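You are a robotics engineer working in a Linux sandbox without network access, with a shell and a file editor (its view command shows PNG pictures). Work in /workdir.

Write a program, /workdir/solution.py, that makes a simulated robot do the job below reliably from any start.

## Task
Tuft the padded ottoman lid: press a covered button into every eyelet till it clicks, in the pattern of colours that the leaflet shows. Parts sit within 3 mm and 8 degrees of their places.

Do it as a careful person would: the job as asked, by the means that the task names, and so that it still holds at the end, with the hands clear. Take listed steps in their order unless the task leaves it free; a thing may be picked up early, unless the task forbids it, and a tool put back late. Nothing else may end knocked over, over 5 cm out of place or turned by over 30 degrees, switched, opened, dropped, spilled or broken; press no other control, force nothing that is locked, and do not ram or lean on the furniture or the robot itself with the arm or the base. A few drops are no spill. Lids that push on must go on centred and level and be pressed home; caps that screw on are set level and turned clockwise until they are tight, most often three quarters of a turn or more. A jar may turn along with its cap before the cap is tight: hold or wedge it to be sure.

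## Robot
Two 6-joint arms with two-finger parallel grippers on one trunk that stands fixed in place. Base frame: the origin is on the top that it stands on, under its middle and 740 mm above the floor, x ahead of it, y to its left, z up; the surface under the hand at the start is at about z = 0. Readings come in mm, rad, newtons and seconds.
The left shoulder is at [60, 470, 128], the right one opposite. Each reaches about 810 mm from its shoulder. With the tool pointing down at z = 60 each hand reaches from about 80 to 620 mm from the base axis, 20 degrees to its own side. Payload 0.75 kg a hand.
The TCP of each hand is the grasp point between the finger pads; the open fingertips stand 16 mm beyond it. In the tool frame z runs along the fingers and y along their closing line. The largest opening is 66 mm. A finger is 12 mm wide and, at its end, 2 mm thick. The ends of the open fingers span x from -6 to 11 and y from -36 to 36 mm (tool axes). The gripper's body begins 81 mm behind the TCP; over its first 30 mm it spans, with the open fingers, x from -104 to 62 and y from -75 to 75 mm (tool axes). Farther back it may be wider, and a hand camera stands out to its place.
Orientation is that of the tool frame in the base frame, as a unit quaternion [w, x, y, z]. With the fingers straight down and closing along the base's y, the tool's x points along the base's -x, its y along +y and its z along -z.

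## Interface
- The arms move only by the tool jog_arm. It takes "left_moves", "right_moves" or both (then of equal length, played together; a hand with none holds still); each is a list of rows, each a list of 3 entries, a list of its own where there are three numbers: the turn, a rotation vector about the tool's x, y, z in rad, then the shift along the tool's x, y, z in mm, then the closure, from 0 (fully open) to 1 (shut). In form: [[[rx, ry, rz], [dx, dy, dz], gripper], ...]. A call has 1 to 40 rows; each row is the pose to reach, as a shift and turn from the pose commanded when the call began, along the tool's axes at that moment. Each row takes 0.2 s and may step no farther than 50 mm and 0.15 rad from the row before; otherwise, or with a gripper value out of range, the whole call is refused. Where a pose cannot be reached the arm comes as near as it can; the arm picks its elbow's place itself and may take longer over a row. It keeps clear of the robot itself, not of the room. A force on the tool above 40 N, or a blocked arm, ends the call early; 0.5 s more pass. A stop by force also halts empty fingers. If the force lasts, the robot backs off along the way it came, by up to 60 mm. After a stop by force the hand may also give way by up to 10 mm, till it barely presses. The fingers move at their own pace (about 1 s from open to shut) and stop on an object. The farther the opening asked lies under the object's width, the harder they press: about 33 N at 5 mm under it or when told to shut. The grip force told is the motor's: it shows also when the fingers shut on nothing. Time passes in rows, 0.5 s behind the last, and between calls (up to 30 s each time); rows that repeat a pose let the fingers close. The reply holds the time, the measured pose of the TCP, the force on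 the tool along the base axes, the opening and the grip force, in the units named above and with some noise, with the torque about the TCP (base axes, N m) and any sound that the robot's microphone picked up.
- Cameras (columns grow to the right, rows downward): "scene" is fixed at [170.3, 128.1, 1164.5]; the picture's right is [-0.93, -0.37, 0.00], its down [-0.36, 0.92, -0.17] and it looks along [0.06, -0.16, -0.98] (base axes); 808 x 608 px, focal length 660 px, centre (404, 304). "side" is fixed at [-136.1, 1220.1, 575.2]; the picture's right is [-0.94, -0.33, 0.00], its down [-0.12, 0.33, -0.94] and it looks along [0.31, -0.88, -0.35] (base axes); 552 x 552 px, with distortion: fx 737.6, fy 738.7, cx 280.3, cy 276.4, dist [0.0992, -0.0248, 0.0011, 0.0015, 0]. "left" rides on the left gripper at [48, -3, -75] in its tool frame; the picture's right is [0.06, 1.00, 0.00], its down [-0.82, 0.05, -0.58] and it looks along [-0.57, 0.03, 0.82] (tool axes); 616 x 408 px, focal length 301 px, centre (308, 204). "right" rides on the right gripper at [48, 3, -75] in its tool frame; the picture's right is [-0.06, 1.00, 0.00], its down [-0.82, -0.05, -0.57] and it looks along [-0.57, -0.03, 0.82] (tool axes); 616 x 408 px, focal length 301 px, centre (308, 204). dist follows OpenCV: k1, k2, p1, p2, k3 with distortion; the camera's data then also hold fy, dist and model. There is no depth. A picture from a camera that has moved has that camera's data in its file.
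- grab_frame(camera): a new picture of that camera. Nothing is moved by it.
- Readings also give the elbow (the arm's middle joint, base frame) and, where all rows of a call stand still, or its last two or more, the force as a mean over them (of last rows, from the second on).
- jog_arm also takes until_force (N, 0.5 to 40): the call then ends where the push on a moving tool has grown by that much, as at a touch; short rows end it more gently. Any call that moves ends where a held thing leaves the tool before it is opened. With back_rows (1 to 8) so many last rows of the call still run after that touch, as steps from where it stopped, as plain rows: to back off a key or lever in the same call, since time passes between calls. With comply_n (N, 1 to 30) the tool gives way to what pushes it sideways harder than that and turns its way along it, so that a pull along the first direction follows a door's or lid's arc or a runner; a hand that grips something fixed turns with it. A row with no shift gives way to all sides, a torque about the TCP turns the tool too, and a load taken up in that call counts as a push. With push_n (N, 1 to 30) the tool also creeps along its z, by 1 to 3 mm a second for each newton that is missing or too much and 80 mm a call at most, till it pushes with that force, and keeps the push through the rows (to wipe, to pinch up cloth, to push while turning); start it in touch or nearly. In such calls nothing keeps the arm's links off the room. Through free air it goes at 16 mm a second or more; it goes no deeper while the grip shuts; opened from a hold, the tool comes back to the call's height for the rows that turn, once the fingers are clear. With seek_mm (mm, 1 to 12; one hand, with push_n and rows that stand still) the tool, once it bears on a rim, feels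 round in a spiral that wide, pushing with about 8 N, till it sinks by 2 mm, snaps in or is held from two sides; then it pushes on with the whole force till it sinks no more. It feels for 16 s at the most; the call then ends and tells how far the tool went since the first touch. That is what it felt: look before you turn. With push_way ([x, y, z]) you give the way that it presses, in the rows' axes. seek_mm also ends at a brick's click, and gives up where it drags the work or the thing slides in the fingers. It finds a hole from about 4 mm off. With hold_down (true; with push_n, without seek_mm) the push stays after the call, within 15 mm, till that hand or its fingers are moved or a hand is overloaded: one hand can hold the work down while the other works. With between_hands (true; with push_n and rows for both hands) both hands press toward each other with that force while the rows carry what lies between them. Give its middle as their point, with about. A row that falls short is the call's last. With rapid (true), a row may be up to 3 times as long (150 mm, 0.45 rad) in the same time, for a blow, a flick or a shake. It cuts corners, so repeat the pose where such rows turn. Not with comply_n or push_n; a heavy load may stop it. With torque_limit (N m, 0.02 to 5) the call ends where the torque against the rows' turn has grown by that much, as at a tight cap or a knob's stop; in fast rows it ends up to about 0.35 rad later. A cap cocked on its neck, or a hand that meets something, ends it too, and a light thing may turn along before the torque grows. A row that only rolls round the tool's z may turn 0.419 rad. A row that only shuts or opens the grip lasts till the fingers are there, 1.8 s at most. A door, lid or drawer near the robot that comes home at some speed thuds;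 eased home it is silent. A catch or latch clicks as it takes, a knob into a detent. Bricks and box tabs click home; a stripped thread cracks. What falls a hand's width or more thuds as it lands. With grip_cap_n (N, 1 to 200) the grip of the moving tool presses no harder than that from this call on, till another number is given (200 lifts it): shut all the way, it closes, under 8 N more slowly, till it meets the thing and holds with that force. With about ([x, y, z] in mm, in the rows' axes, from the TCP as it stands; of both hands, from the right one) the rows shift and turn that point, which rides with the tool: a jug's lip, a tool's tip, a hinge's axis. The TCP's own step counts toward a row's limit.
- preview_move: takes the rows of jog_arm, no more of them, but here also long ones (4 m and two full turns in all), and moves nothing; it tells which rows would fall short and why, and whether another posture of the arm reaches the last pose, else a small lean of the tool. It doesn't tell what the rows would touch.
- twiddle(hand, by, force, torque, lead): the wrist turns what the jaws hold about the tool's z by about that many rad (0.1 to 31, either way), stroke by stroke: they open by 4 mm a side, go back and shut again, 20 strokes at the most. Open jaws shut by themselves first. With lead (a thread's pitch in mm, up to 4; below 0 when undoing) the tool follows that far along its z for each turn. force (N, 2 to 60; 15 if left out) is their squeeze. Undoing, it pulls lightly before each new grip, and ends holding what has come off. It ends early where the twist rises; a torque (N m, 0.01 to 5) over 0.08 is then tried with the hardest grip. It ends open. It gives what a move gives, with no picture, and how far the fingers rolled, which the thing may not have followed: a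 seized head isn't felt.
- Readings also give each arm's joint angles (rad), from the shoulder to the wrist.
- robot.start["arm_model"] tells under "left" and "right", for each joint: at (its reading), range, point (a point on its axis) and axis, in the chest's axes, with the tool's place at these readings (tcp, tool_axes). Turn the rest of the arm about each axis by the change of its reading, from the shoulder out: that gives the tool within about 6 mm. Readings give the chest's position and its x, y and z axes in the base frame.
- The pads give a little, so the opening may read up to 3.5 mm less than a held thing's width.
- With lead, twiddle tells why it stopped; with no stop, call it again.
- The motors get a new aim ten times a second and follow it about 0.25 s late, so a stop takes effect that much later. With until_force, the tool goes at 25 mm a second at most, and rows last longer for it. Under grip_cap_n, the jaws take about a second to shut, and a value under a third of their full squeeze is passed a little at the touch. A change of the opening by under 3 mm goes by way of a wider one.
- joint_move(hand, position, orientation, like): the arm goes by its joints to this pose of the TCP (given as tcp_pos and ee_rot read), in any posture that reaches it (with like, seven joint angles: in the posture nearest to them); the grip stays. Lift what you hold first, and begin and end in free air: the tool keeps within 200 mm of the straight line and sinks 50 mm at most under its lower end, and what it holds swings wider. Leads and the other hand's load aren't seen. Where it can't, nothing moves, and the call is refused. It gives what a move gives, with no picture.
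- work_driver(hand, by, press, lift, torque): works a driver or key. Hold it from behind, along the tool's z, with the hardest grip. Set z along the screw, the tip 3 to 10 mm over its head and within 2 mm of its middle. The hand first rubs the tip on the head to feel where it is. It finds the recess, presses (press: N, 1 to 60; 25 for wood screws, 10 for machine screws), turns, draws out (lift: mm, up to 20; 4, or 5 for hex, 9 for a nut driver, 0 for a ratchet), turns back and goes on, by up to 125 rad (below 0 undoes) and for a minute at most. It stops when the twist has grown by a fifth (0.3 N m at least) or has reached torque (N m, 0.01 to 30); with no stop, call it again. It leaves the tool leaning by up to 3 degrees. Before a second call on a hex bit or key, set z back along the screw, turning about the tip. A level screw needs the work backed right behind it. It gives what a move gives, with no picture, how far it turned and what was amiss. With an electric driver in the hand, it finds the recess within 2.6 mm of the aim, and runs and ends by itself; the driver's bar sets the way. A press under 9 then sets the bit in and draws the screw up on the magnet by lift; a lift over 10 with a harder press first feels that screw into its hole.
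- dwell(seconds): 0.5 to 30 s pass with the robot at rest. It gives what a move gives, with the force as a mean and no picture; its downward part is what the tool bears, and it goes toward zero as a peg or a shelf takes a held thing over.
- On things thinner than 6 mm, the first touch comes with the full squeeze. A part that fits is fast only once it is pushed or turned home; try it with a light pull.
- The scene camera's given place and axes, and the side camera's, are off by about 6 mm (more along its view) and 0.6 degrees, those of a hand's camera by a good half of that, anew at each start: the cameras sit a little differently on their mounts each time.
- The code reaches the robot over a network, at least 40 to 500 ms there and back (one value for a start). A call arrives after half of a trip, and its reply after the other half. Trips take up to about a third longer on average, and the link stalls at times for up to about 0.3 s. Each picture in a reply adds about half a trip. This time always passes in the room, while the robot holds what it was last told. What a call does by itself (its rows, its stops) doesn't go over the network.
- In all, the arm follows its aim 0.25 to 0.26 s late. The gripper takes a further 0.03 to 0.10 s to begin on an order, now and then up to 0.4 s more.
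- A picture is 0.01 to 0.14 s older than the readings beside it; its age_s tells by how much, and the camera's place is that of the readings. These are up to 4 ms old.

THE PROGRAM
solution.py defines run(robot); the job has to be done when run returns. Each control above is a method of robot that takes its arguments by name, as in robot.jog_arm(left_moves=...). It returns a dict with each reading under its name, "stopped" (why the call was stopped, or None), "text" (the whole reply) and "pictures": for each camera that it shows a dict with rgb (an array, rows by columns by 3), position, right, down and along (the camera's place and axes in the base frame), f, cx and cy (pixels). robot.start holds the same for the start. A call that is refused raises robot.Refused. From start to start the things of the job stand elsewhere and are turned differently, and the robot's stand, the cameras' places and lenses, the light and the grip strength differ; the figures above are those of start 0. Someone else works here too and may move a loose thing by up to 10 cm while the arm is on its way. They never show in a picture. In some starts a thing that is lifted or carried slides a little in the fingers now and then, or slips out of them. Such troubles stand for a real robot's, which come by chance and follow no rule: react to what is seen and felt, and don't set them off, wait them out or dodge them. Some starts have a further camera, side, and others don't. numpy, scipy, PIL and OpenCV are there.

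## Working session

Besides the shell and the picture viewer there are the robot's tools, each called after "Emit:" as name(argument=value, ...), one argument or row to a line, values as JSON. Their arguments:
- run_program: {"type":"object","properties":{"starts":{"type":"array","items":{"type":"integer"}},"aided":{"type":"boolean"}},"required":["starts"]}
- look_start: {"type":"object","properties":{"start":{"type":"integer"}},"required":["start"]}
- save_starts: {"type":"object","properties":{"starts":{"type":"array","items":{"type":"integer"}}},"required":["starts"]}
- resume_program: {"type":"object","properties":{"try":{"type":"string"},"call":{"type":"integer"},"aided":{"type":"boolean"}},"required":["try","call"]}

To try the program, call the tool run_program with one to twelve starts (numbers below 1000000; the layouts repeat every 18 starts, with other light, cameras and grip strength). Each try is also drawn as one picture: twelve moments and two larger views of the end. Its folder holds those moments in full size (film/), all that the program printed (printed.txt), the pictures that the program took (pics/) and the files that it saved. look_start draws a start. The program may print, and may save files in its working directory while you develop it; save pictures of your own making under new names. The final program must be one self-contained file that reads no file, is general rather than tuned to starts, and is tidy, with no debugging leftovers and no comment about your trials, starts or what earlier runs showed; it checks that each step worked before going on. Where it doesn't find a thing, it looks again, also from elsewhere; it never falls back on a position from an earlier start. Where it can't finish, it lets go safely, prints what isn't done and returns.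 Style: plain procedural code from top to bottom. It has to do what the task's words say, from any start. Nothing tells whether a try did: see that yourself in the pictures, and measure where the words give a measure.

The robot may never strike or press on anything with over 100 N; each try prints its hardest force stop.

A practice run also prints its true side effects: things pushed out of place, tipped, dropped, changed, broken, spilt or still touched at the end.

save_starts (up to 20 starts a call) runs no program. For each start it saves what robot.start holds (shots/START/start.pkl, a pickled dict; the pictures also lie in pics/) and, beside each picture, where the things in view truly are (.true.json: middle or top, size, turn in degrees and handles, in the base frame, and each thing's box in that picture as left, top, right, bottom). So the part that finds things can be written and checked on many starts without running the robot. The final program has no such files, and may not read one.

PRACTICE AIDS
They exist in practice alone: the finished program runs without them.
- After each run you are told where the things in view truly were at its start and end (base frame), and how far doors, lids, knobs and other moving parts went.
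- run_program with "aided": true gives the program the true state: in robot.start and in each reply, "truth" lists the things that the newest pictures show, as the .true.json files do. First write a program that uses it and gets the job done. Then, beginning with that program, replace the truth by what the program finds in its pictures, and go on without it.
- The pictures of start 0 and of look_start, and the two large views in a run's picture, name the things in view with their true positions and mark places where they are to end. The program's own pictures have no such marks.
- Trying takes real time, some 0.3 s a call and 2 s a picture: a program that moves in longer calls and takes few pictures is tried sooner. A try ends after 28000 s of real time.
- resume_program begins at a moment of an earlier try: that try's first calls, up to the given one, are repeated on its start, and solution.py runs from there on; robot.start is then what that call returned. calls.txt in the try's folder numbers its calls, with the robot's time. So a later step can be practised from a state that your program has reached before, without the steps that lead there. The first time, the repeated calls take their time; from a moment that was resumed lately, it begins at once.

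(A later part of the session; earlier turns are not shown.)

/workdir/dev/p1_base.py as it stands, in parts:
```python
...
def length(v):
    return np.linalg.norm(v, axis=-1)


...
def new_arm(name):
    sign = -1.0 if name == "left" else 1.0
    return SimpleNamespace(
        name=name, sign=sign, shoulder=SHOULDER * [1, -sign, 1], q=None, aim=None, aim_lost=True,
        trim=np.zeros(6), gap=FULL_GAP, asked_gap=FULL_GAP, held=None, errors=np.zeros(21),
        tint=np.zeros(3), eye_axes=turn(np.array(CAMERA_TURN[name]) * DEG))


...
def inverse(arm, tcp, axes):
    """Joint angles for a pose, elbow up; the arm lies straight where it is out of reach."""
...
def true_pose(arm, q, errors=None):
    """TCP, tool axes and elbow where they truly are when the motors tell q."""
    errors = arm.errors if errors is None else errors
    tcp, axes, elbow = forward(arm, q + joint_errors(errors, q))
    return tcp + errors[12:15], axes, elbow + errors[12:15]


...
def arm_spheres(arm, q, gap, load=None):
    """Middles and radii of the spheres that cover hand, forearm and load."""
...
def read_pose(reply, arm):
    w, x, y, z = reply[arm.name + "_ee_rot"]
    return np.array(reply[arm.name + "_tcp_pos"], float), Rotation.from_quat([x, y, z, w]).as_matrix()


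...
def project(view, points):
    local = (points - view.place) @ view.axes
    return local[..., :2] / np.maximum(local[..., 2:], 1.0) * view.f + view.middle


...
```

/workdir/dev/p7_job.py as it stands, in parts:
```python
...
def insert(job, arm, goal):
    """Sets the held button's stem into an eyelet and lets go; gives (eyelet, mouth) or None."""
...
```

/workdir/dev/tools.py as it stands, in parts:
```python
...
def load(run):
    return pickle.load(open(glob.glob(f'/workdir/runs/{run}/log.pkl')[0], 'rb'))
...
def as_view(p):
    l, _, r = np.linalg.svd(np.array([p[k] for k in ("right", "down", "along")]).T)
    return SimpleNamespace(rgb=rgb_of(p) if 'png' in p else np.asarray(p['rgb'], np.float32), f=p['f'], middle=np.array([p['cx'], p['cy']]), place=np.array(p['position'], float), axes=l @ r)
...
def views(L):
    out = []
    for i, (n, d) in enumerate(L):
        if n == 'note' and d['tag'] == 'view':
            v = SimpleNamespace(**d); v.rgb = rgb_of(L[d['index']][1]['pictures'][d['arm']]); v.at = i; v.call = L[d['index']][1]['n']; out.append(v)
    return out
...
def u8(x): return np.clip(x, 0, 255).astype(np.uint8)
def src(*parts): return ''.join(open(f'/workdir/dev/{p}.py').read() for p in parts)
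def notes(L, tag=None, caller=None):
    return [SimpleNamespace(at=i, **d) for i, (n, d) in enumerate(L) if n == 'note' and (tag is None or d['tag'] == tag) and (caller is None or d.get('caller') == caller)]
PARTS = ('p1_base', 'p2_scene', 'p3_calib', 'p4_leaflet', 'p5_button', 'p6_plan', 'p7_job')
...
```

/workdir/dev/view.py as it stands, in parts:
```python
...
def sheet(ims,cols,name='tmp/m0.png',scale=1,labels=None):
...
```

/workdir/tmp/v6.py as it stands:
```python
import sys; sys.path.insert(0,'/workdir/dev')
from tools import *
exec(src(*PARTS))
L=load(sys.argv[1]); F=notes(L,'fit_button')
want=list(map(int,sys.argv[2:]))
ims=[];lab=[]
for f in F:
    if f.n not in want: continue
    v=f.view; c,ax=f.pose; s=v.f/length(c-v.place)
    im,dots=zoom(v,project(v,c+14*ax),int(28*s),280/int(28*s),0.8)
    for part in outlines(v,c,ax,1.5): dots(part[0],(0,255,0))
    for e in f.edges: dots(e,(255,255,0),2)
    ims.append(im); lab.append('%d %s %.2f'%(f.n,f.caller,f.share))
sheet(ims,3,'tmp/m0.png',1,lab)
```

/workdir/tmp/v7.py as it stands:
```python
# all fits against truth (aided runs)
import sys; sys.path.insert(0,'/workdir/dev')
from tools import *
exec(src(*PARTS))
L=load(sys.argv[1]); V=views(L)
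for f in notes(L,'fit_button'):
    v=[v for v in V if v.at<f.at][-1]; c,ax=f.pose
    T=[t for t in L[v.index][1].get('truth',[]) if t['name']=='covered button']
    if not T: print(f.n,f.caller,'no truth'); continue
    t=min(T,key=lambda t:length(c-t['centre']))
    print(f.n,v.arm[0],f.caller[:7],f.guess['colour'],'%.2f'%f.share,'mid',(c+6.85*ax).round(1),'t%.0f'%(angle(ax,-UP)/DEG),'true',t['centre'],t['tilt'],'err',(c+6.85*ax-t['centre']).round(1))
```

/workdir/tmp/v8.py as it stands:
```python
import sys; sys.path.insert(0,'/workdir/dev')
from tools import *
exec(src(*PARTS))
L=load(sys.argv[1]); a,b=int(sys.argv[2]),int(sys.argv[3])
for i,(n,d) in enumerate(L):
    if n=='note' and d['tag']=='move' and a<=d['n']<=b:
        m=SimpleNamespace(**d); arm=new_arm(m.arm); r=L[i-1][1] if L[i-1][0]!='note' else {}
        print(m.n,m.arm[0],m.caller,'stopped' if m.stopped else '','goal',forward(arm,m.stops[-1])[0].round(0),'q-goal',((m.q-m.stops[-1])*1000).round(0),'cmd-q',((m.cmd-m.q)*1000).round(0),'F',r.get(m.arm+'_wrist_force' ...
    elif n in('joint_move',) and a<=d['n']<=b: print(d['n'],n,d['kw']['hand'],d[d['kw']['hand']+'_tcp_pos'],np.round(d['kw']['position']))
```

View /workdir/tmp/m0.png

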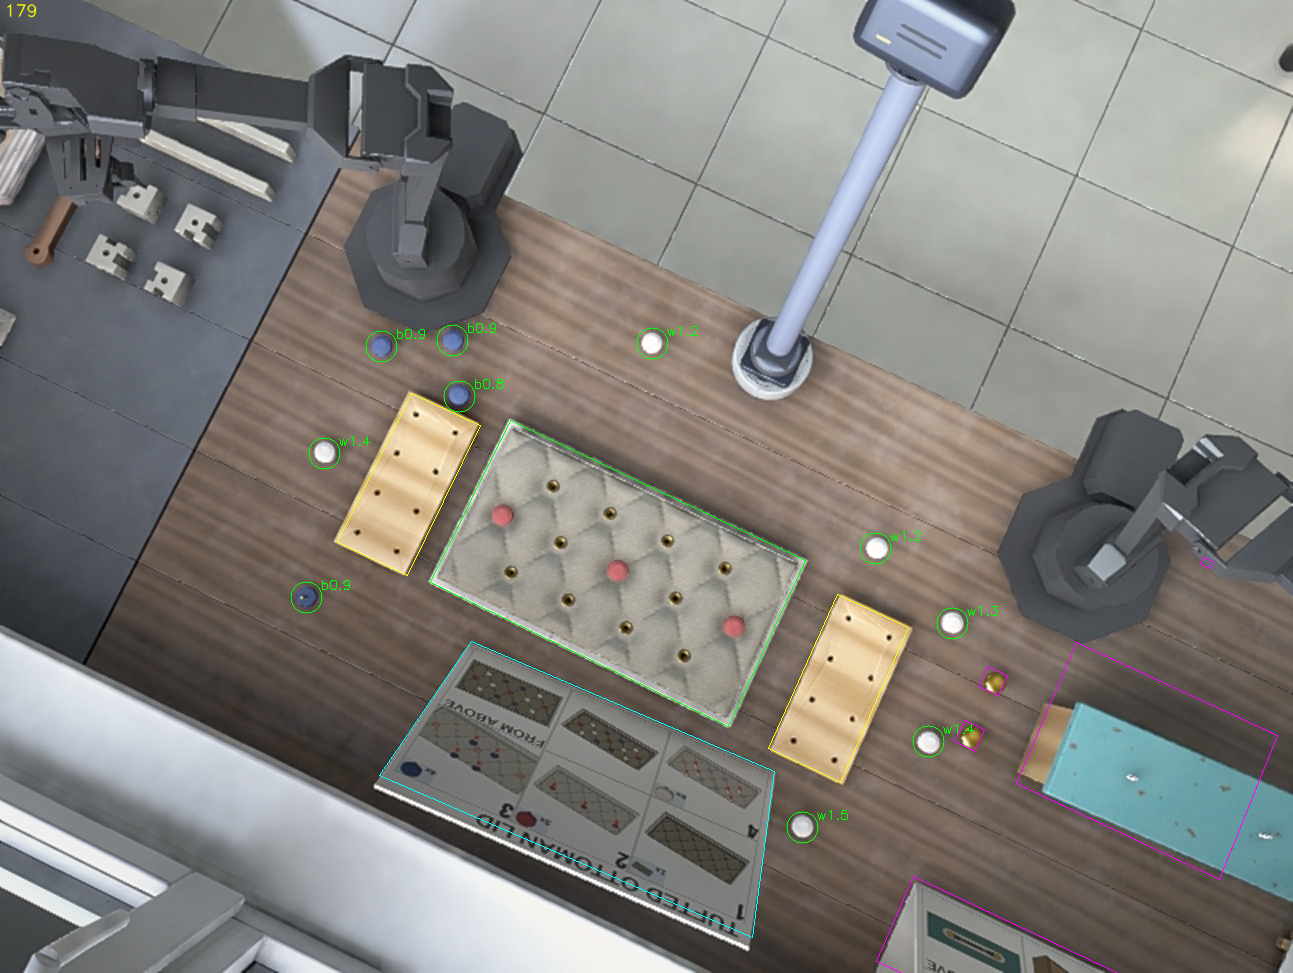

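```bash
cd /workdir && cat > tmp/v10.py <<'E'
import sys; sys.path.insert(0,'/workdir/dev')
from tools import *
exec(src(*PARTS))
L=load(sys.argv[1]); V=views(L)
for m in notes(L,'move'):
    a=new_arm(m.arm); vs=[v for v in V if v.arm==m.arm]
    if not vs: continue
    a.errors=vs[-1].errors
    P,r=arm_spheres(a,m.q,46); k=np.argmax(P[:,0]+r)
    if m.stopped and m.caller=='follow_route' or P[k,0]+r[k]>610:
        Pg,_=arm_spheres(a,m.stops[-1],46); kg=np.argmax(Pg[:,0]+r)
        print(m.n,m.stopped,len(m.stops),'tcp',true_pose(a,m.q)[0].round(0),'far',P[k].round(0),r[k],'goal far',Pg[kg].round(0),r[kg],m.q.round(2))
E
python3 tmp/v10.py 011_start1; python3 - <<'E'
import sys; sys.path.insert(0,'/workdir/dev')
from tools import *
ims=[];lab=[]
for k in range(18):
    s=pickle.load(open(f'/workdir/shots/{k}/start.pkl','rb'))
    if 'side' in s['pictures']: ims.append(u8(s['pictures']['side']['rgb'])); lab.append(str(k))
print(lab); sheet(ims[:8],4,'/workdir/tmp/m0.png',0.8,lab[:8])
E
```

```text
172 False 1 tcp [ 537. -426.   51.] far [ 637. -478.  116.] 7.0 goal far [ 636. -479.  115.] 7.0 [-0.15  0.74  1.2   0.63  1.58 -2.16]
174 False 1 tcp [ 538. -427.   22.] far [ 638. -479.   86.] 7.0 goal far [ 637. -478.   86.] 7.0 [-0.15  0.79  1.22  0.63  1.53 -2.2 ]
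176 False 1 tcp [ 538. -428.   59.] far [ 638. -479.  123.] 7.0 goal far [ 638. -479.  125.] 7.0 [-0.15  0.74  1.18  0.62  1.61 -2.14]
180 True 1 tcp [ 559. -421.  118.] far [ 700. -432.  225.] 7.0 goal far [ 704. -405.  211.] 7.0 [ 0.11  0.77  0.76 -0.02  1.85  0.12]
193 False 3 tcp [ 535. -424.   57.] far [ 635. -475.  123.] 7.0 goal far [ 636. -474.  113.] 7.0 [-0.16  0.74  1.21  0.65  1.6  -2.23]
195 False 1 tcp [ 539. -425.   23.] far [ 638. -475.   90.] 7.0 goal far [ 635. -475.   86.] 7.0 [-0.16  0.8   1.21  0.65  1.54 -2.28]
197 False 1 tcp [ 542. -425.   63.] far [ 641. -475.  131.] 7.0 goal far [ 638. -475.  128.] 7.0 [-0.15  0.75  1.16  0.65  1.62 -2.22]
219 False 1 tcp [ 533. -419.   50.] far [ 630. -494.   96.] 7.0 goal far [ 631. -494.   97.] 7.0 [-0.16  0.74  1.25  0.7   1.58 -1.93]
221 False 1 tcp [ 534. -420.   21.] far [ 631. -494.   65.] 7.0 goal far [ 630. -494.   67.] 7.0 [-0.16  0.79  1.26  0.7   1.53 -1.97]
223 False 1 tcp [ 532. -421.   58.] far [ 630. -495.  102.] 7.0 goal far [ 630. -494.  104.] 7.0 [-0.17  0.74  1.23  0.7   1.61 -1.91]
250 True 2 tcp [ 167. -377.   95.] far [ 237. -378.  283.] 42.0 goal far [ 233. -395.  255.] 42.0 [ 0.49 -0.41  2.47  0.15  1.39 -2.05]
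257 True 1 tcp [ 162. -369.   89.] far [ 273. -367.  227.] 7.0 goal far [ 232. -308.  146.] 7.0 [ 0.98 -0.32  2.44 -0.15  1.4   1.82]
301 True 1 tcp [ 560. -439.  120.] far [ 700. -458.  226.] 7.0 goal far [ 704. -424.  211.] 7.0 [ 0.08  0.78  0.75 -0.02  1.87  0.15]
302 False 1 tcp [ 537. -435.  143.] far [ 621. -444.  242.] 7.0 goal far [ 622. -444.  231.] 7.0 [ 0.02  0.46  1.21  0.15  1.5  -1.86]
304 False 1 tcp [ 534. -412.   69.] far [ 608. -392.  146.] 7.0 goal far [ 605. -394.  135.] 7.0 [ 0.31  0.52  1.43 -0.46  1.27 -1.16]
307 False 1 tcp [ 528. -415.   21.] far [ 606. -395.   94.] 7.0 goal far [ 606. -395.   97.] 7.0 [ 0.31  0.59  1.47 -0.48  1.2  -1.12]
309 False 1 tcp [ 529. -416.   60.] far [ 606. -395.  132.] 7.0 goal far [ 606. -395.  133.] 7.0 [ 0.31  0.54  1.42 -0.46  1.3  -1.17]
371 True 2 tcp [ 168. -375.   87.] far [ 265. -338.  258.] 42.0 goal far [ 276. -347.  228.] 42.0 [ 0.58 -0.19  2.38  0.09  1.48 -2.15]
378 True 1 tcp [ 160. -380.   72.] far [ 300. -332.  169.] 7.0 goal far [ 294. -336.  164.] 7.0 [ 0.65 -0.37  2.53  0.05  1.29  0.21]
520 False 3 tcp [ 538. -426.   52.] far [ 672. -527.  108.] 7.0 goal far [ 672. -527.  109.] 7.0 [-0.05  0.85  0.93  0.36  1.8   0.82]
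522 False 1 tcp [ 537. -426.   24.] far [ 670. -527.   80.] 7.0 goal far [ 672. -527.   81.] 7.0 [-0.04  0.88  0.98  0.36  1.73  0.8 ]
524 False 1 tcp [ 536. -425.   62.] far [ 670. -527.  116.] 7.0 goal far [ 670. -528.  117.] 7.0 [-0.04  0.84  0.93  0.37  1.82  0.83]
713 False 1 tcp [ 534. -436.  134.] far [ 605. -387.  289.] 7.0 goal far [ 603. -387.  289.] 7.0 [ 0.03  0.35  1.41  0.12  1.27 -0.81]
715 True 1 tcp [ 547. -421.  100.] far [ 690. -471.  191.] 7.0 goal far [ 638. -553.  194.] 42.0 [-0.06  0.73  0.97  0.41  1.75  0.21]
719 False 1 tcp [ 567. -427.  111.] far [ 698. -442.  228.] 7.0 goal far [ 701. -431.  225.] 7.0 [ 0.1   0.73  0.85 -0.02  1.73  0.12]
721 True 1 tcp [ 553. -372.  122.] far [ 694. -420.  217.] 7.0 goal far [ 674. -540.  118.] 7.0 [0.09 0.75 0.83 0.31 1.8  0.51]
726 False 1 tcp [ 560. -431.  134.] far [ 621. -458.  206.] 19.0 goal far [ 619. -459.  207.] 19.0 [ 0.06  0.67  0.89  0.07  1.73 -2.57]
729 False 2 tcp [ 547. -431.   58.] far [ 643. -545.  191.] 42.0 goal far [ 643. -545.  193.] 42.0 [-0.12  1.05  0.64  0.59  2.05  0.96]
733 False 1 tcp [ 550. -431.   16.] far [ 646. -547.  148.] 42.0 goal far [ 645. -545.  150.] 42.0 [-0.12  1.13  0.62  0.58  2.    0.92]
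735 False 1 tcp [ 550. -432.   54.] far [ 648. -547.  185.] 42.0 goal far [ 646. -547.  187.] 42.0 [-0.12  1.1   0.56  0.61  2.09  0.99]
789 True 1 tcp [ 169. -371.   87.] far [ 275. -332.  151.] 7.0 goal far [ 251. -345.  243.] 42.0 [ 0.67 -0.3   2.43  0.04  1.39 -1.4 ]
797 True 2 tcp [ 155. -373.   90.] far [ 226. -344.  275.] 42.0 goal far [ 235. -398.  253.] 42.0 [ 0.66 -0.36  2.46  0.08  1.41 -1.96]
804 True 1 tcp [ 155. -378.   75.] far [ 241. -367.  172.] 7.0 goal far [ 238. -366.  169.] 7.0 [ 0.85 -0.56  2.61 -0.07  1.2  -0.32]
811 True 1 tcp [ 167. -382.   89.] far [ 268. -385.  261.] 42.0 goal far [ 282. -457.  208.] 42.0 [ 0.4  -0.27  2.44  0.19  1.46 -1.34]
818 True 2 tcp [ 157. -369.   95.] far [ 236. -370.  254.] 7.0 goal far [ 222. -340.  144.] 7.0 [ 1.15 -0.35  2.46 -0.25  1.43  2.19]
824 True 1 tcp [ 182. -388.   94.] far [ 332. -391.  187.] 7.0 goal far [ 287. -364.  183.] 7.0 [ 0.38 -0.39  2.46  0.15  1.37  0.58]
['0', '1', '2', '3', '4', '5', '6', '7', '8', '9', '10', '11', '12', '13', '14', '15', '16', '17']
```

View /workdir/tmp/m0.png

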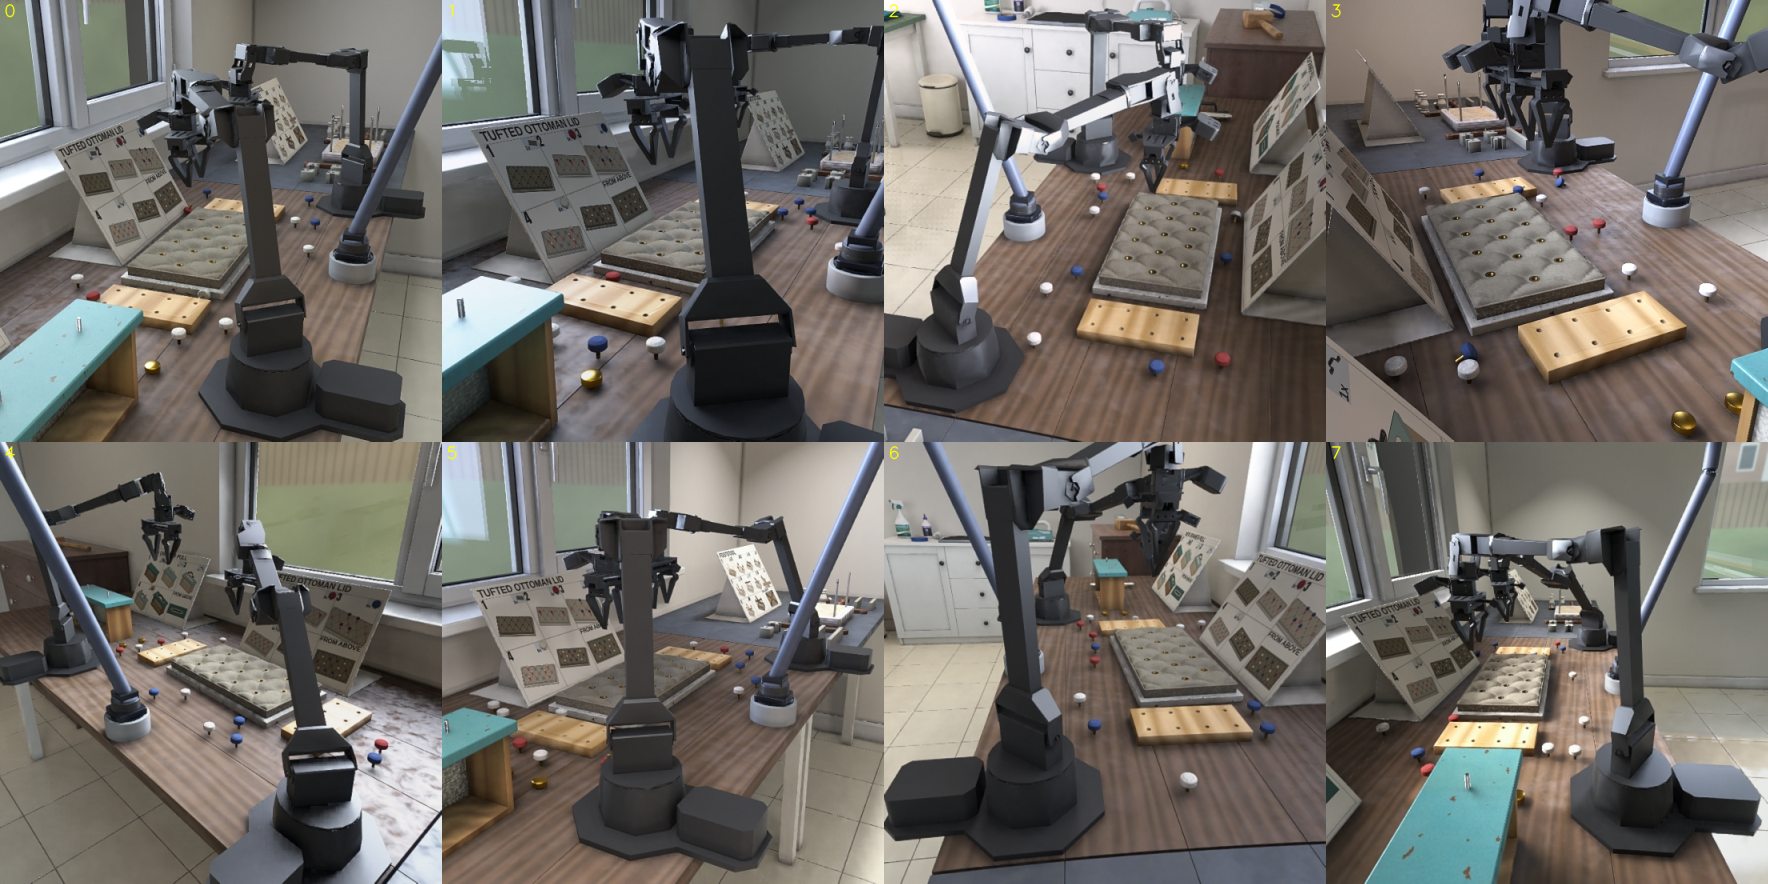

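```bash
cd /workdir && cat > tmp/t20.py <<'E'
import sys; sys.path.insert(0,'/workdir/dev')
from tools import *
exec(src(*PARTS))
ims=[];lab=[]
for k in range(18):
    s=pickle.load(open(f'/workdir/shots/{k}/start.pkl','rb')); v=as_view(s['pictures']['scene'])
    X,Y=np.meshgrid(np.arange(860,560,-2.),np.arange(600,-600,-2.),indexing='ij')
    px=project(v,np.stack([X,Y,0*X+200],-1)).astype(np.float32)
    im=u8(cv2.remap(v.rgb,px,None,cv2.INTER_LINEAR)).copy(); cv2.line(im,(0,80),(600,80),(255,0,0),1)
    ims.append(im); lab.append(str(k))
sheet(ims,3,'/workdir/tmp/m0.png',1,lab)
E
python3 tmp/t20.py; cat > tmp/v11.py <<'E'
# true track of the button nearest to the hand: v11.py RUN a b
import sys; sys.path.insert(0,'/workdir/dev')
from tools import *
exec(src(*PARTS))
L=load(sys.argv[1]); V=views(L)
for a,b in zip(map(int,sys.argv[2::2]),map(int,sys.argv[3::2])):
  last=None
  for i,(n,d) in enumerate(L):
    if n in('jog_arm','grab_frame') and a<=d['n']<=b:
        v=[v for v in V if v.at<i][-1]; arm=new_arm(v.arm); arm.errors=v.errors
        if v.arm+'_tcp_pos' not in d: continue
        arm.q=inverse(arm,*read_pose(d,arm)); tcp,R,_=true_pose(arm,arm.q)
        T=[t for t in d.get('truth',[]) if t['name']=='covered button']
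        if not T: continue
        t=min(T,key=lambda t:length((tcp if last is None else last)-t['centre'])); last=np.array(t['centre'])
        print(d['n'],n[:4],d['time_s'],'tcp',tcp.round(0),'z',R[:,2].round(2),'y',R[:,1].round(2),'gap',d[v.arm+'_finger_gap'],'true',t['centre'],t['tilt'],[l for l in d['text'].split('\n') if 'heard' in l])
  print()
E
python3 tmp/v11.py 011_start1 149 155 394 399 455 460 521 526 611 615 740 746 757 763 412 418
```

```text
150 jog_ 386.4 tcp [ 96. 114.  23.] z [-0.31  0.47 -0.83] y [0.81 0.59 0.04] gap 24.5 true [88.0, 127.0, 14.0] 57 []
151 jog_ 387.5 tcp [ 96. 115.  21.] z [-0.31  0.47 -0.83] y [0.81 0.59 0.04] gap 40.4 true [93.0, 92.0, 12.0] 180 []
152 jog_ 389.3 tcp [ 95. 115.  60.] z [-0.3   0.48 -0.82] y [0.81 0.59 0.04] gap 40.4 true [93.0, 92.0, 12.0] 180 []
153 jog_ 395.3 tcp [182. 602. 363.] z [ 0.   -0.07 -1.  ] y [-0.78  0.63 -0.04] gap 40.4 true [93.0, 92.0, 12.0] 180 []
154 jog_ 397.1 tcp [170. 688. 335.] z [ 0.04  0.   -1.  ] y [-0.9   0.44 -0.03] gap 40.4 true [93.0, 92.0, 12.0] 180 []

395 jog_ 1032.8 tcp [135.  55.  26.] z [-0.21  0.49 -0.84] y [ 0.92  0.39 -0.  ] gap 24.4 true [128.0, 69.0, 15.0] 56 []
396 jog_ 1034.0 tcp [135.  56.  24.] z [-0.21  0.49 -0.85] y [ 0.92  0.39 -0.  ] gap 40.2 true [132.0, 64.0, 13.0] 97 []
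397 jog_ 1035.7 tcp [136.  52.  67.] z [-0.2   0.49 -0.85] y [0.92 0.39 0.  ] gap 40.2 true [132.0, 64.0, 13.0] 97 []
398 jog_ 1041.9 tcp [221. 583. 362.] z [-0.04 -0.1  -0.99] y [-0.63  0.77 -0.05] gap 40.2 true [132.0, 64.0, 13.0] 97 []
399 jog_ 1044.0 tcp [172. 685. 337.] z [ 0.04  0.   -1.  ] y [-0.9   0.44 -0.04] gap 40.2 true [132.0, 64.0, 13.0] 97 []

456 jog_ 1188.5 tcp [ 99. 141.  30.] z [-0.31  0.29 -0.9 ] y [ 0.69  0.72 -0.01] gap 24.4 true [90.0, 150.0, 16.0] 56 []
457 jog_ 1189.8 tcp [ 98. 142.  29.] z [-0.31  0.3  -0.9 ] y [ 0.7   0.72 -0.01] gap 40.4 true [91.0, 141.0, 13.0] 97 []
458 jog_ 1191.6 tcp [ 99. 138.  71.] z [-0.31  0.29 -0.9 ] y [ 0.7   0.71 -0.02] gap 40.4 true [91.0, 141.0, 13.0] 97 []
459 jog_ 1198.5 tcp [167. 685. 337.] z [ 0.04  0.   -1.  ] y [-0.9   0.43 -0.03] gap 40.4 true [91.0, 141.0, 13.0] 97 []

522 jog_ 1365.5 tcp [ 537. -426.   24.] z [-0.39  0.38 -0.84] y [ 0.71  0.71 -0.01] gap 24.2 true [529.0, -414.0, 13.0] 55 []
523 jog_ 1366.6 tcp [ 536. -426.   22.] z [-0.4   0.39 -0.83] y [ 0.71  0.71 -0.01] gap 40.1 true [541.0, -414.0, 13.0] 97 []
524 jog_ 1368.3 tcp [ 536. -425.   62.] z [-0.4   0.39 -0.83] y [ 0.71  0.71 -0.01] gap 40.1 true [540.0, -415.0, 13.0] 97 []
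525 jog_ 1372.5 tcp [ 169. -692.  333.] z [ 0.01  0.01 -1.  ] y [0.86 0.51 0.02] gap 40.1 true [540.0, -415.0, 13.0] 97 []

612 jog_ 1571.1 tcp [437. 400.  29.] z [-0.08  0.2  -0.98] y [0.9  0.43 0.01] gap 24.2 true [435.0, 407.0, 14.0] 35 []
613 jog_ 1572.7 tcp [437. 401.  28.] z [-0.08  0.2  -0.98] y [0.9  0.43 0.01] gap 40.5 true [437.0, 395.0, 13.0] 97 []
614 jog_ 1574.4 tcp [437. 401.  68.] z [-0.08  0.2  -0.98] y [0.9  0.43 0.01] gap 40.5 true [437.0, 395.0, 13.0] 97 []

741 jog_ 1907.6 tcp [ 137. -179.   30.] z [ 0.06  0.12 -0.99] y [-0.94  0.35 -0.01] gap 24.2 true [134.0, -187.0, 15.0] 41 []
742 jog_ 1908.7 tcp [ 137. -179.   29.] z [ 0.05  0.12 -0.99] y [-0.94  0.35 -0.01] gap 40.2 true [129.0, -177.0, 13.0] 97 []
743 jog_ 1910.5 tcp [ 138. -179.   68.] z [ 0.05  0.12 -0.99] y [-0.94  0.34 -0.01] gap 40.2 true [130.0, -178.0, 13.0] 97 []
744 jog_ 1915.9 tcp [ 242. -647.  301.] z [ 0.02  0.   -1.  ] y [0.65 0.76 0.01] gap 40.2 true [130.0, -178.0, 13.0] 97 []
745 jog_ 1917.2 tcp [ 169. -692.  332.] z [ 0.02  0.01 -1.  ] y [0.86 0.51 0.02] gap 40.2 true [130.0, -178.0, 13.0] 97 []

758 jog_ 1948.3 tcp [  90. -143.   28.] z [-0.07  0.03 -1.  ] y [-0.39 -0.92 -0.  ] gap 24.4 true [96.0, -147.0, 13.0] 60 []
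759 jog_ 1949.5 tcp [  90. -144.   27.] z [-0.07  0.03 -1.  ] y [-0.38 -0.93  0.  ] gap 40.6 true [97.0, -150.0, 10.0] 58 []
760 jog_ 1951.2 tcp [  89. -144.   67.] z [-0.07  0.03 -1.  ] y [-0.38 -0.93  0.  ] gap 40.6 true [97.0, -151.0, 10.0] 59 []
761 jog_ 1955.6 tcp [ 370. -410.  200.] z [-0.01  0.05 -1.  ] y [-0.77  0.64  0.04] gap 40.6 true [97.0, -151.0, 10.0] 59 []
762 jog_ 1959.8 tcp [ 167. -692.  333.] z [ 0.01  0.01 -1.  ] y [0.86 0.51 0.02] gap 40.6 true [97.0, -151.0, 10.0] 59 []

413 jog_ 1077.7 tcp [ 97. 142.  26.] z [-0.21  0.5  -0.84] y [ 0.92  0.39 -0.  ] gap 24.5 true [92.0, 152.0, 15.0] 55 []
414 jog_ 1078.8 tcp [ 97. 142.  24.] z [-0.21  0.5  -0.84] y [0.92 0.39 0.  ] gap 40.9 true [92.0, 153.0, 10.0] 58 []
415 jog_ 1080.6 tcp [ 97. 140.  66.] z [-0.21  0.5  -0.84] y [ 0.92  0.39 -0.  ] gap 40.9 true [92.0, 153.0, 10.0] 58 []
416 jog_ 1086.7 tcp [207. 571. 355.] z [-0.04 -0.1  -0.99] y [-0.63  0.77 -0.05] gap 40.9 true [92.0, 153.0, 10.0] 58 []
417 jog_ 1088.9 tcp [168. 685. 337.] z [ 0.04 -0.   -1.  ] y [-0.9   0.43 -0.03] gap 40.9 true [92.0, 153.0, 10.0] 58 []
```

View /workdir/tmp/m0.png

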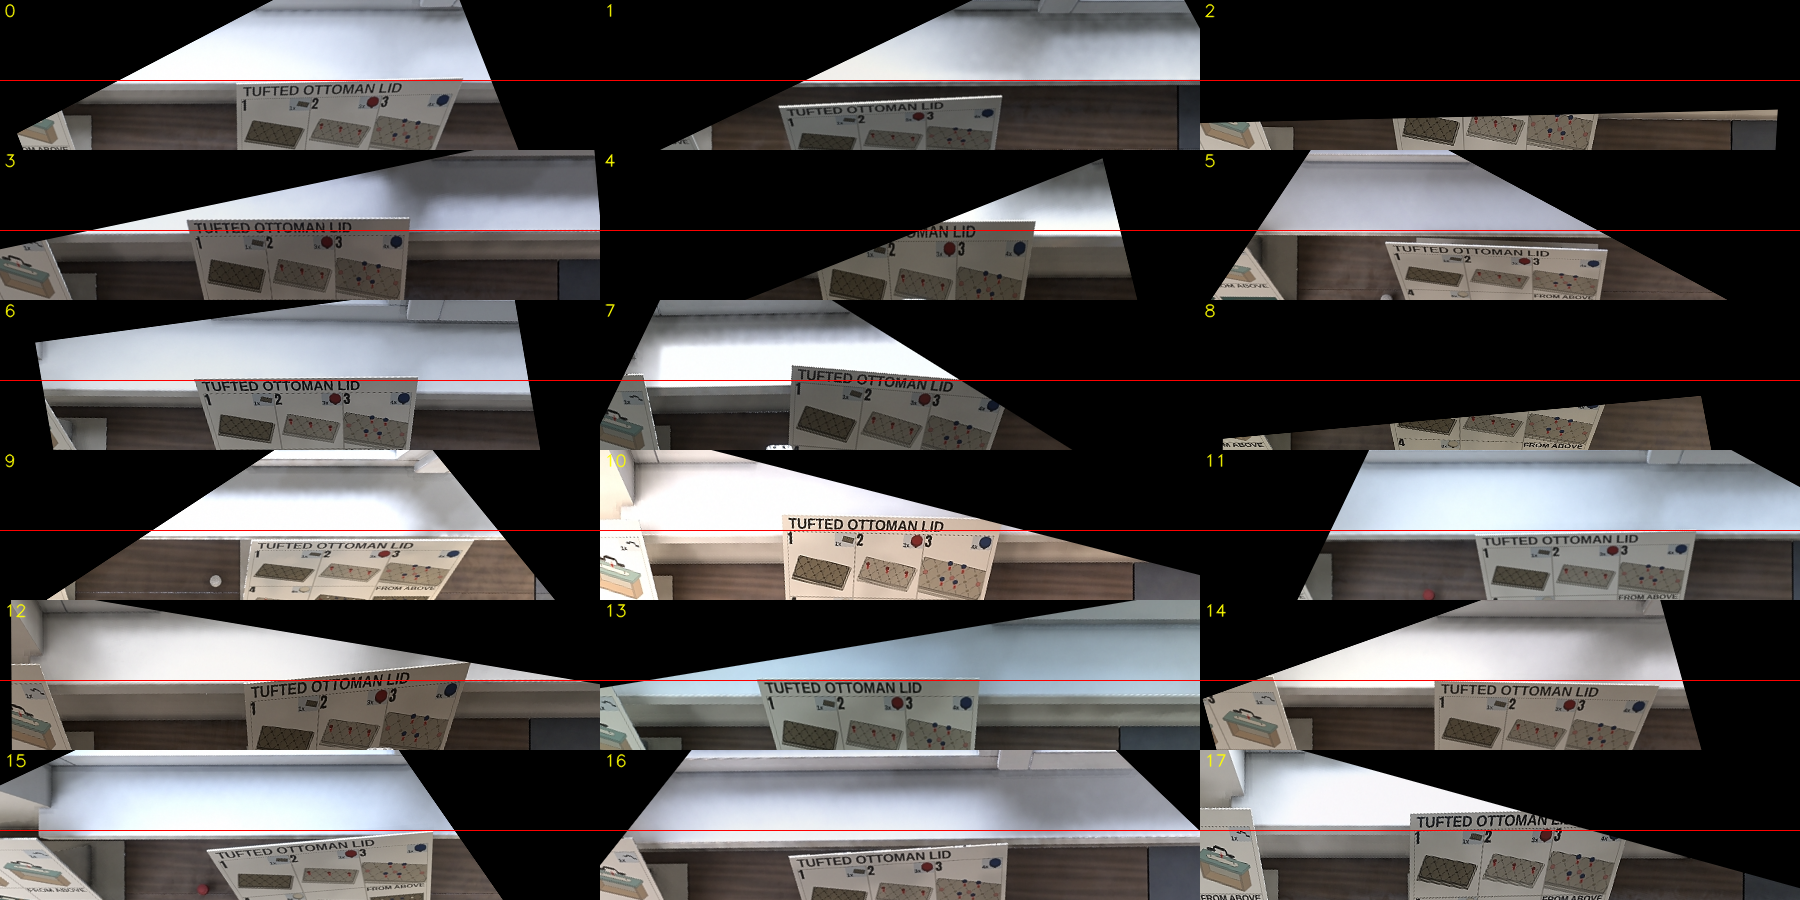

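```bash
cd /workdir && python3 tmp/v8.py 011_start1 444 456;python3 tmp/v8.py 011_start1 479 492; python3 tmp/v8.py 011_start1 610 630; python3 tmp/v7.py 011_start1 | awk '$1>=383' | grep -v "inspect\|pick"; python3 tmp/v6.py 011_start1 392 410 518 429 538 559 564 689 609
```

```text
445 r follow_route  goal [ 170. -695.  333.] q-goal [ -7.   2. -11.   3.   8.  -5.] cmd-q [  5. -19.   9.  -6.  -4.   2.] F [1.3, -4.3, 3.0]
447 l follow_route  goal [101. 142.  62.] q-goal [-11.   3. -22.   4.  15.   2.] cmd-q [ 13.  -5.   9.  -1. -18.  -5.] F [-1.2, 6.3, 0.8]
450 l descend  goal [100. 142.  21.] q-goal [ 3. -1. -5.  2.  6.  3.] cmd-q [  8.  -7.  29.  -3. -23. -10.] F [-0.2, -1.7, 2.4]
452 l rise  goal [ 99. 141.  62.] q-goal [ 1.  0.  0.  2.  4. -4.] cmd-q [  8. -32.  11.  -6. -13.   3.] F [0.8, -0.1, -3.9]
453 l follow_route  goal [ 327. -139.   84.] q-goal [ -9.  42. -86.   7.  56.  -8.] cmd-q [  7. -46.  70.  -4. -53.   5.] F [-5.3, 12.4, -1.9]
454 l follow_route  goal [ 97. 154.  52.] q-goal [ -6.   8. -31.   0.  21.  14.] cmd-q [  6. -10.  30.   2. -24. -17.] F [1.1, -0.4, 2.8]
456 l descend  goal [100. 149.  24.] q-goal [ -1.  -3. -13.   1.   2.   2.] cmd-q [  6.  -5.  24.   2. -18. -16.] F [1.0, -1.3, 2.3]
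479 l rise  goal [273.  56. 108.] q-goal [ 1. -3. -3. -0.  3. -0.] cmd-q [  1. -29.  13.   6. -20. -13.] F [0.9, 0.7, -4.2]
481 l follow_route  goal [170. 695. 333.] q-goal [ -3. -16.  -6.  -2.  26.   9.] cmd-q [  5.  14.  -8.   2. -30.  -6.] F [-1.2, -2.9, -3.9]
482 joint_move left [169.0, 695.2, 332.9] [170. 695. 333.]
484 r follow_route  goal [168.  63. 105.] q-goal [  9. -14.  30.   2. -18.  -4.] cmd-q [ -7.  10. -44.   1.  15.   7.] F [-3.3, -11.3, -1.5]
486 r follow_route  goal [ 170. -695.  333.] q-goal [-1.  2. -9.  1.  5. -4.] cmd-q [ -1. -19.   6.  -4.  -1.   1.] F [2.7, -4.3, 2.7]
489 r follow_route  goal [149.  49. 134.] q-goal [12.  2. -0. -0.  1.  3.] cmd-q [-10.  -5. -15.   3.  -5.  -6.] F [-2.2, -8.2, 0.1]
492 r follow_route  goal [135.  52.  62.] q-goal [ 3.  0. -1.  0.  1.  3.] cmd-q [ -5. -31.  -1.   3.  -5.  -0.] F [2.2, 8.3, -1.8]
610 l follow_route  goal [440. 401.  58.] q-goal [ 1.  3. -2.  5.  6.  2.] cmd-q [ -3.  -6. -12.  -8.  -2.  -5.] F [-5.9, 1.0, -0.4]
612 l descend  goal [438. 401.  28.] q-goal [ 0. -1.  1. -7. -5.  3.] cmd-q [-1. -4. -1.  0. -4. -1.] F [0.6, -0.5, 2.0]
614 l rise  goal [439. 402.  68.] q-goal [-0. -3.  6. -3. -6. -1.] cmd-q [ -0. -26. -18.   2.   6.  -4.] F [0.3, 0.1, -4.3]
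617 l follow_route  goal [170. 695. 333.] q-goal [ 8.  1. -1. -5.  0. 12.] cmd-q [-6. -2. -1.  2. -4. -9.] F [-0.2, 0.3, 2.5]
619 r follow_route  goal [112. 117. 132.] q-goal [ 3.  4. -3.  1.  1. -1.] cmd-q [ -1.  -7. -12.   2.  -5.  -2.] F [-2.2, -11.2, -2.4]
622 r follow_route  goal [ 170. -695.  333.] q-goal [ 4. -2. -1. -5.  2.  5.] cmd-q [ -6. -15.  -2.   2.   2.  -2.] F [2.6, -4.9, 3.2]
623 l follow_route  goal [105. 137.  60.] q-goal [-9.  2.  0.  4.  4. -5.] cmd-q [ 11.  -5. -13.  -1.  -8.   2.] F [-1.9, 5.0, 0.1]
627 l descend  goal [106. 135.  14.] q-goal [-1.  3. -2.  3.  2.  1.] cmd-q [ 4. -6.  2.  1. -2. -6.] F [1.3, -0.5, 3.1]
629 l rise  goal [106. 134.  52.] q-goal [ 1. -0.  4.  4. -0. -7.] cmd-q [ -0. -27. -17.  -5.   7.   9.] F [-1.1, -0.5, -4.4]
630 l follow_route  goal [377. 398.  55.] q-goal [-0.  1.  1. -2. -2.  3.] cmd-q [  2.  -3. -15.   5.  -2.  -5.] F [-4.3, 0.5, 0.4]
392 l measure white 0.49 mid [395.5  51.   73.2] t20 true [396.0, 58.0, 73.0] 1 err [-0.5 -7.   0.2]
394 l measure white 0.87 mid [126.6  71.5  45.5] t56 true [126.0, 73.0, 47.0] 56 err [ 0.6 -1.5 -1.5]
410 l measure white 0.46 mid [275.5  52.8  78.7] t3 true [274.0, 54.0, 79.0] 6 err [ 1.5 -1.2 -0.3]
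412 l measure white 0.88 mid [ 91.3 153.8  43.2] t54 true [90.0, 155.0, 46.0] 56 err [ 1.3 -1.2 -2.8]
429 r measure white 0.79 mid [ 270.8 -183.1   74. ] t1 true [271.0, -183.0, 74.0] 1 err [-0.2 -0.1  0. ]
434 r press white 0.86 mid [ 271.9 -181.5   39.1] t0 true [271.0, -182.0, 41.0] 0 err [ 0.9  0.5 -1.9]
455 l measure white 0.89 mid [ 89.4 152.8  42.1] t55 true [88.0, 155.0, 44.0] 57 err [ 1.4 -2.2 -1.9]
470 l measure white 0.76 mid [276.3  58.2  77.5] t0 true [276.0, 60.0, 78.0] 1 err [ 0.3 -1.8 -0.5]
475 l press white 0.79 mid [273.   56.3  39.1] t0 true [272.0, 59.0, 41.0] 0 err [ 1.  -2.7 -1.9]
500 r measure white 0.80 mid [ 135.3 -137.6   41.4] t57 true [134.0, -139.0, 43.0] 61 err [ 1.3  1.4 -1.6]
518 r measure white 0.32 mid [ 336.9 -134.4   81. ] t48 true [329.0, -144.0, 74.0] 5 err [7.9 9.6 7. ]
521 r measure white 0.88 mid [ 529.8 -416.9   37.8] t52 true [531.0, -413.0, 41.0] 56 err [-1.2 -3.9 -3.2]
538 r measure white 0.81 mid [ 328.8 -143.6   74.4] t2 true [328.0, -142.0, 74.0] 3 err [ 0.8 -1.6  0.4]
543 r measure white 0.88 mid [ 121.  -101.6   39. ] t62 true [119.0, -103.0, 40.0] 62 err [ 2.   1.4 -1. ]
559 r measure white 0.79 mid [392.4  58.4  69.1] t4 true [389.0, 59.0, 69.0] 4 err [ 3.4 -0.6  0.1]
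564 r measure white 0.78 mid [391.8  55.2  74.1] t4 true [388.0, 56.0, 73.0] 4 err [ 3.8 -0.8  1.1]
569 r measure white 0.81 mid [391.7  54.5  71.4] t12 true [389.0, 55.0, 70.0] 11 err [ 2.7 -0.5  1.4]
571 r measure white 0.83 mid [  84.9 -148.5   41.6] t55 true [84.0, -150.0, 41.0] 55 err [0.9 1.5 0.6]
586 r measure white 0.87 mid [ 331.7 -142.3   74.8] t0 true [330.0, -141.0, 75.0] 1 err [ 1.7 -1.3 -0.2]
591 r press white 0.90 mid [ 333.8 -142.3   38.9] t3 true [331.0, -142.0, 41.0] 0 err [ 2.8 -0.3 -2.1]
609 l measure white 0.72 mid [395.4  53.6  68.5] t22 true [394.0, 60.0, 69.0] 2 err [ 1.4 -6.4 -0.5]
611 l measure white 0.60 mid [435.6 401.1  39. ] t55 true [434.0, 406.0, 43.0] 35 err [ 1.6 -4.9 -4. ]
631 l measure white 0.78 mid [370.  399.4  42.6] t59 true [370.0, 402.0, 43.0] 56 err [ 0.  -2.6 -0.4]
646 l measure white 0.84 mid [391.5  58.2  68.7] t3 true [391.0, 60.0, 67.0] 5 err [ 0.5 -1.8  1.7]
652 l press white 0.83 mid [393.7  54.9  40.9] t3 true [392.0, 58.0, 41.0] 0 err [ 1.7 -3.1 -0.1]
670 l measure white 0.96 mid [123.3  79.3  42.7] t60 true [122.0, 81.0, 45.0] 58 err [ 1.3 -1.7 -2.3]
689 l measure white 0.91 mid [333.5  17.7  70. ] t2 true [333.0, 19.0, 69.0] 2 err [ 0.5 -1.3  1. ]
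694 l measure white 0.91 mid [332.8  15.5  72.1] t7 true [332.0, 18.0, 71.0] 9 err [ 0.8 -2.5  1.1]
699 l measure white 0.92 mid [334.7  18.4  72.3] t6 true [333.0, 21.0, 72.0] 8 err [ 1.7 -2.6  0.3]
705 l press white 0.83 mid [333.7  15.4  41. ] t2 true [332.0, 18.0, 41.0] 0 err [ 1.7 -2.6 -0. ]
737 r measure white 0.68 mid [ 391.1 -181.    69.1] t19 true [390.0, -176.0, 69.0] 4 err [ 1.1 -5.   0.1]
740 r measure white 0.91 mid [ 134.1 -185.6   40.9] t37 true [133.0, -188.0, 42.0] 41 err [ 1.1  2.4 -1.1]
757 r measure white 0.75 mid [  95.7 -146.3   38.5] t58 true [96.0, -147.0, 41.0] 60 err [-0.3  0.7 -2.5]
775 r measure white 0.78 mid [ 389.1 -186.8   72.5] t4 true [389.0, -185.0, 72.0] 4 err [ 0.1 -1.8  0.5]
780 r press white 0.90 mid [ 393.3 -183.2   38.5] t3 true [391.0, -182.0, 41.0] 0 err [ 2.3 -1.2 -2.5]
```

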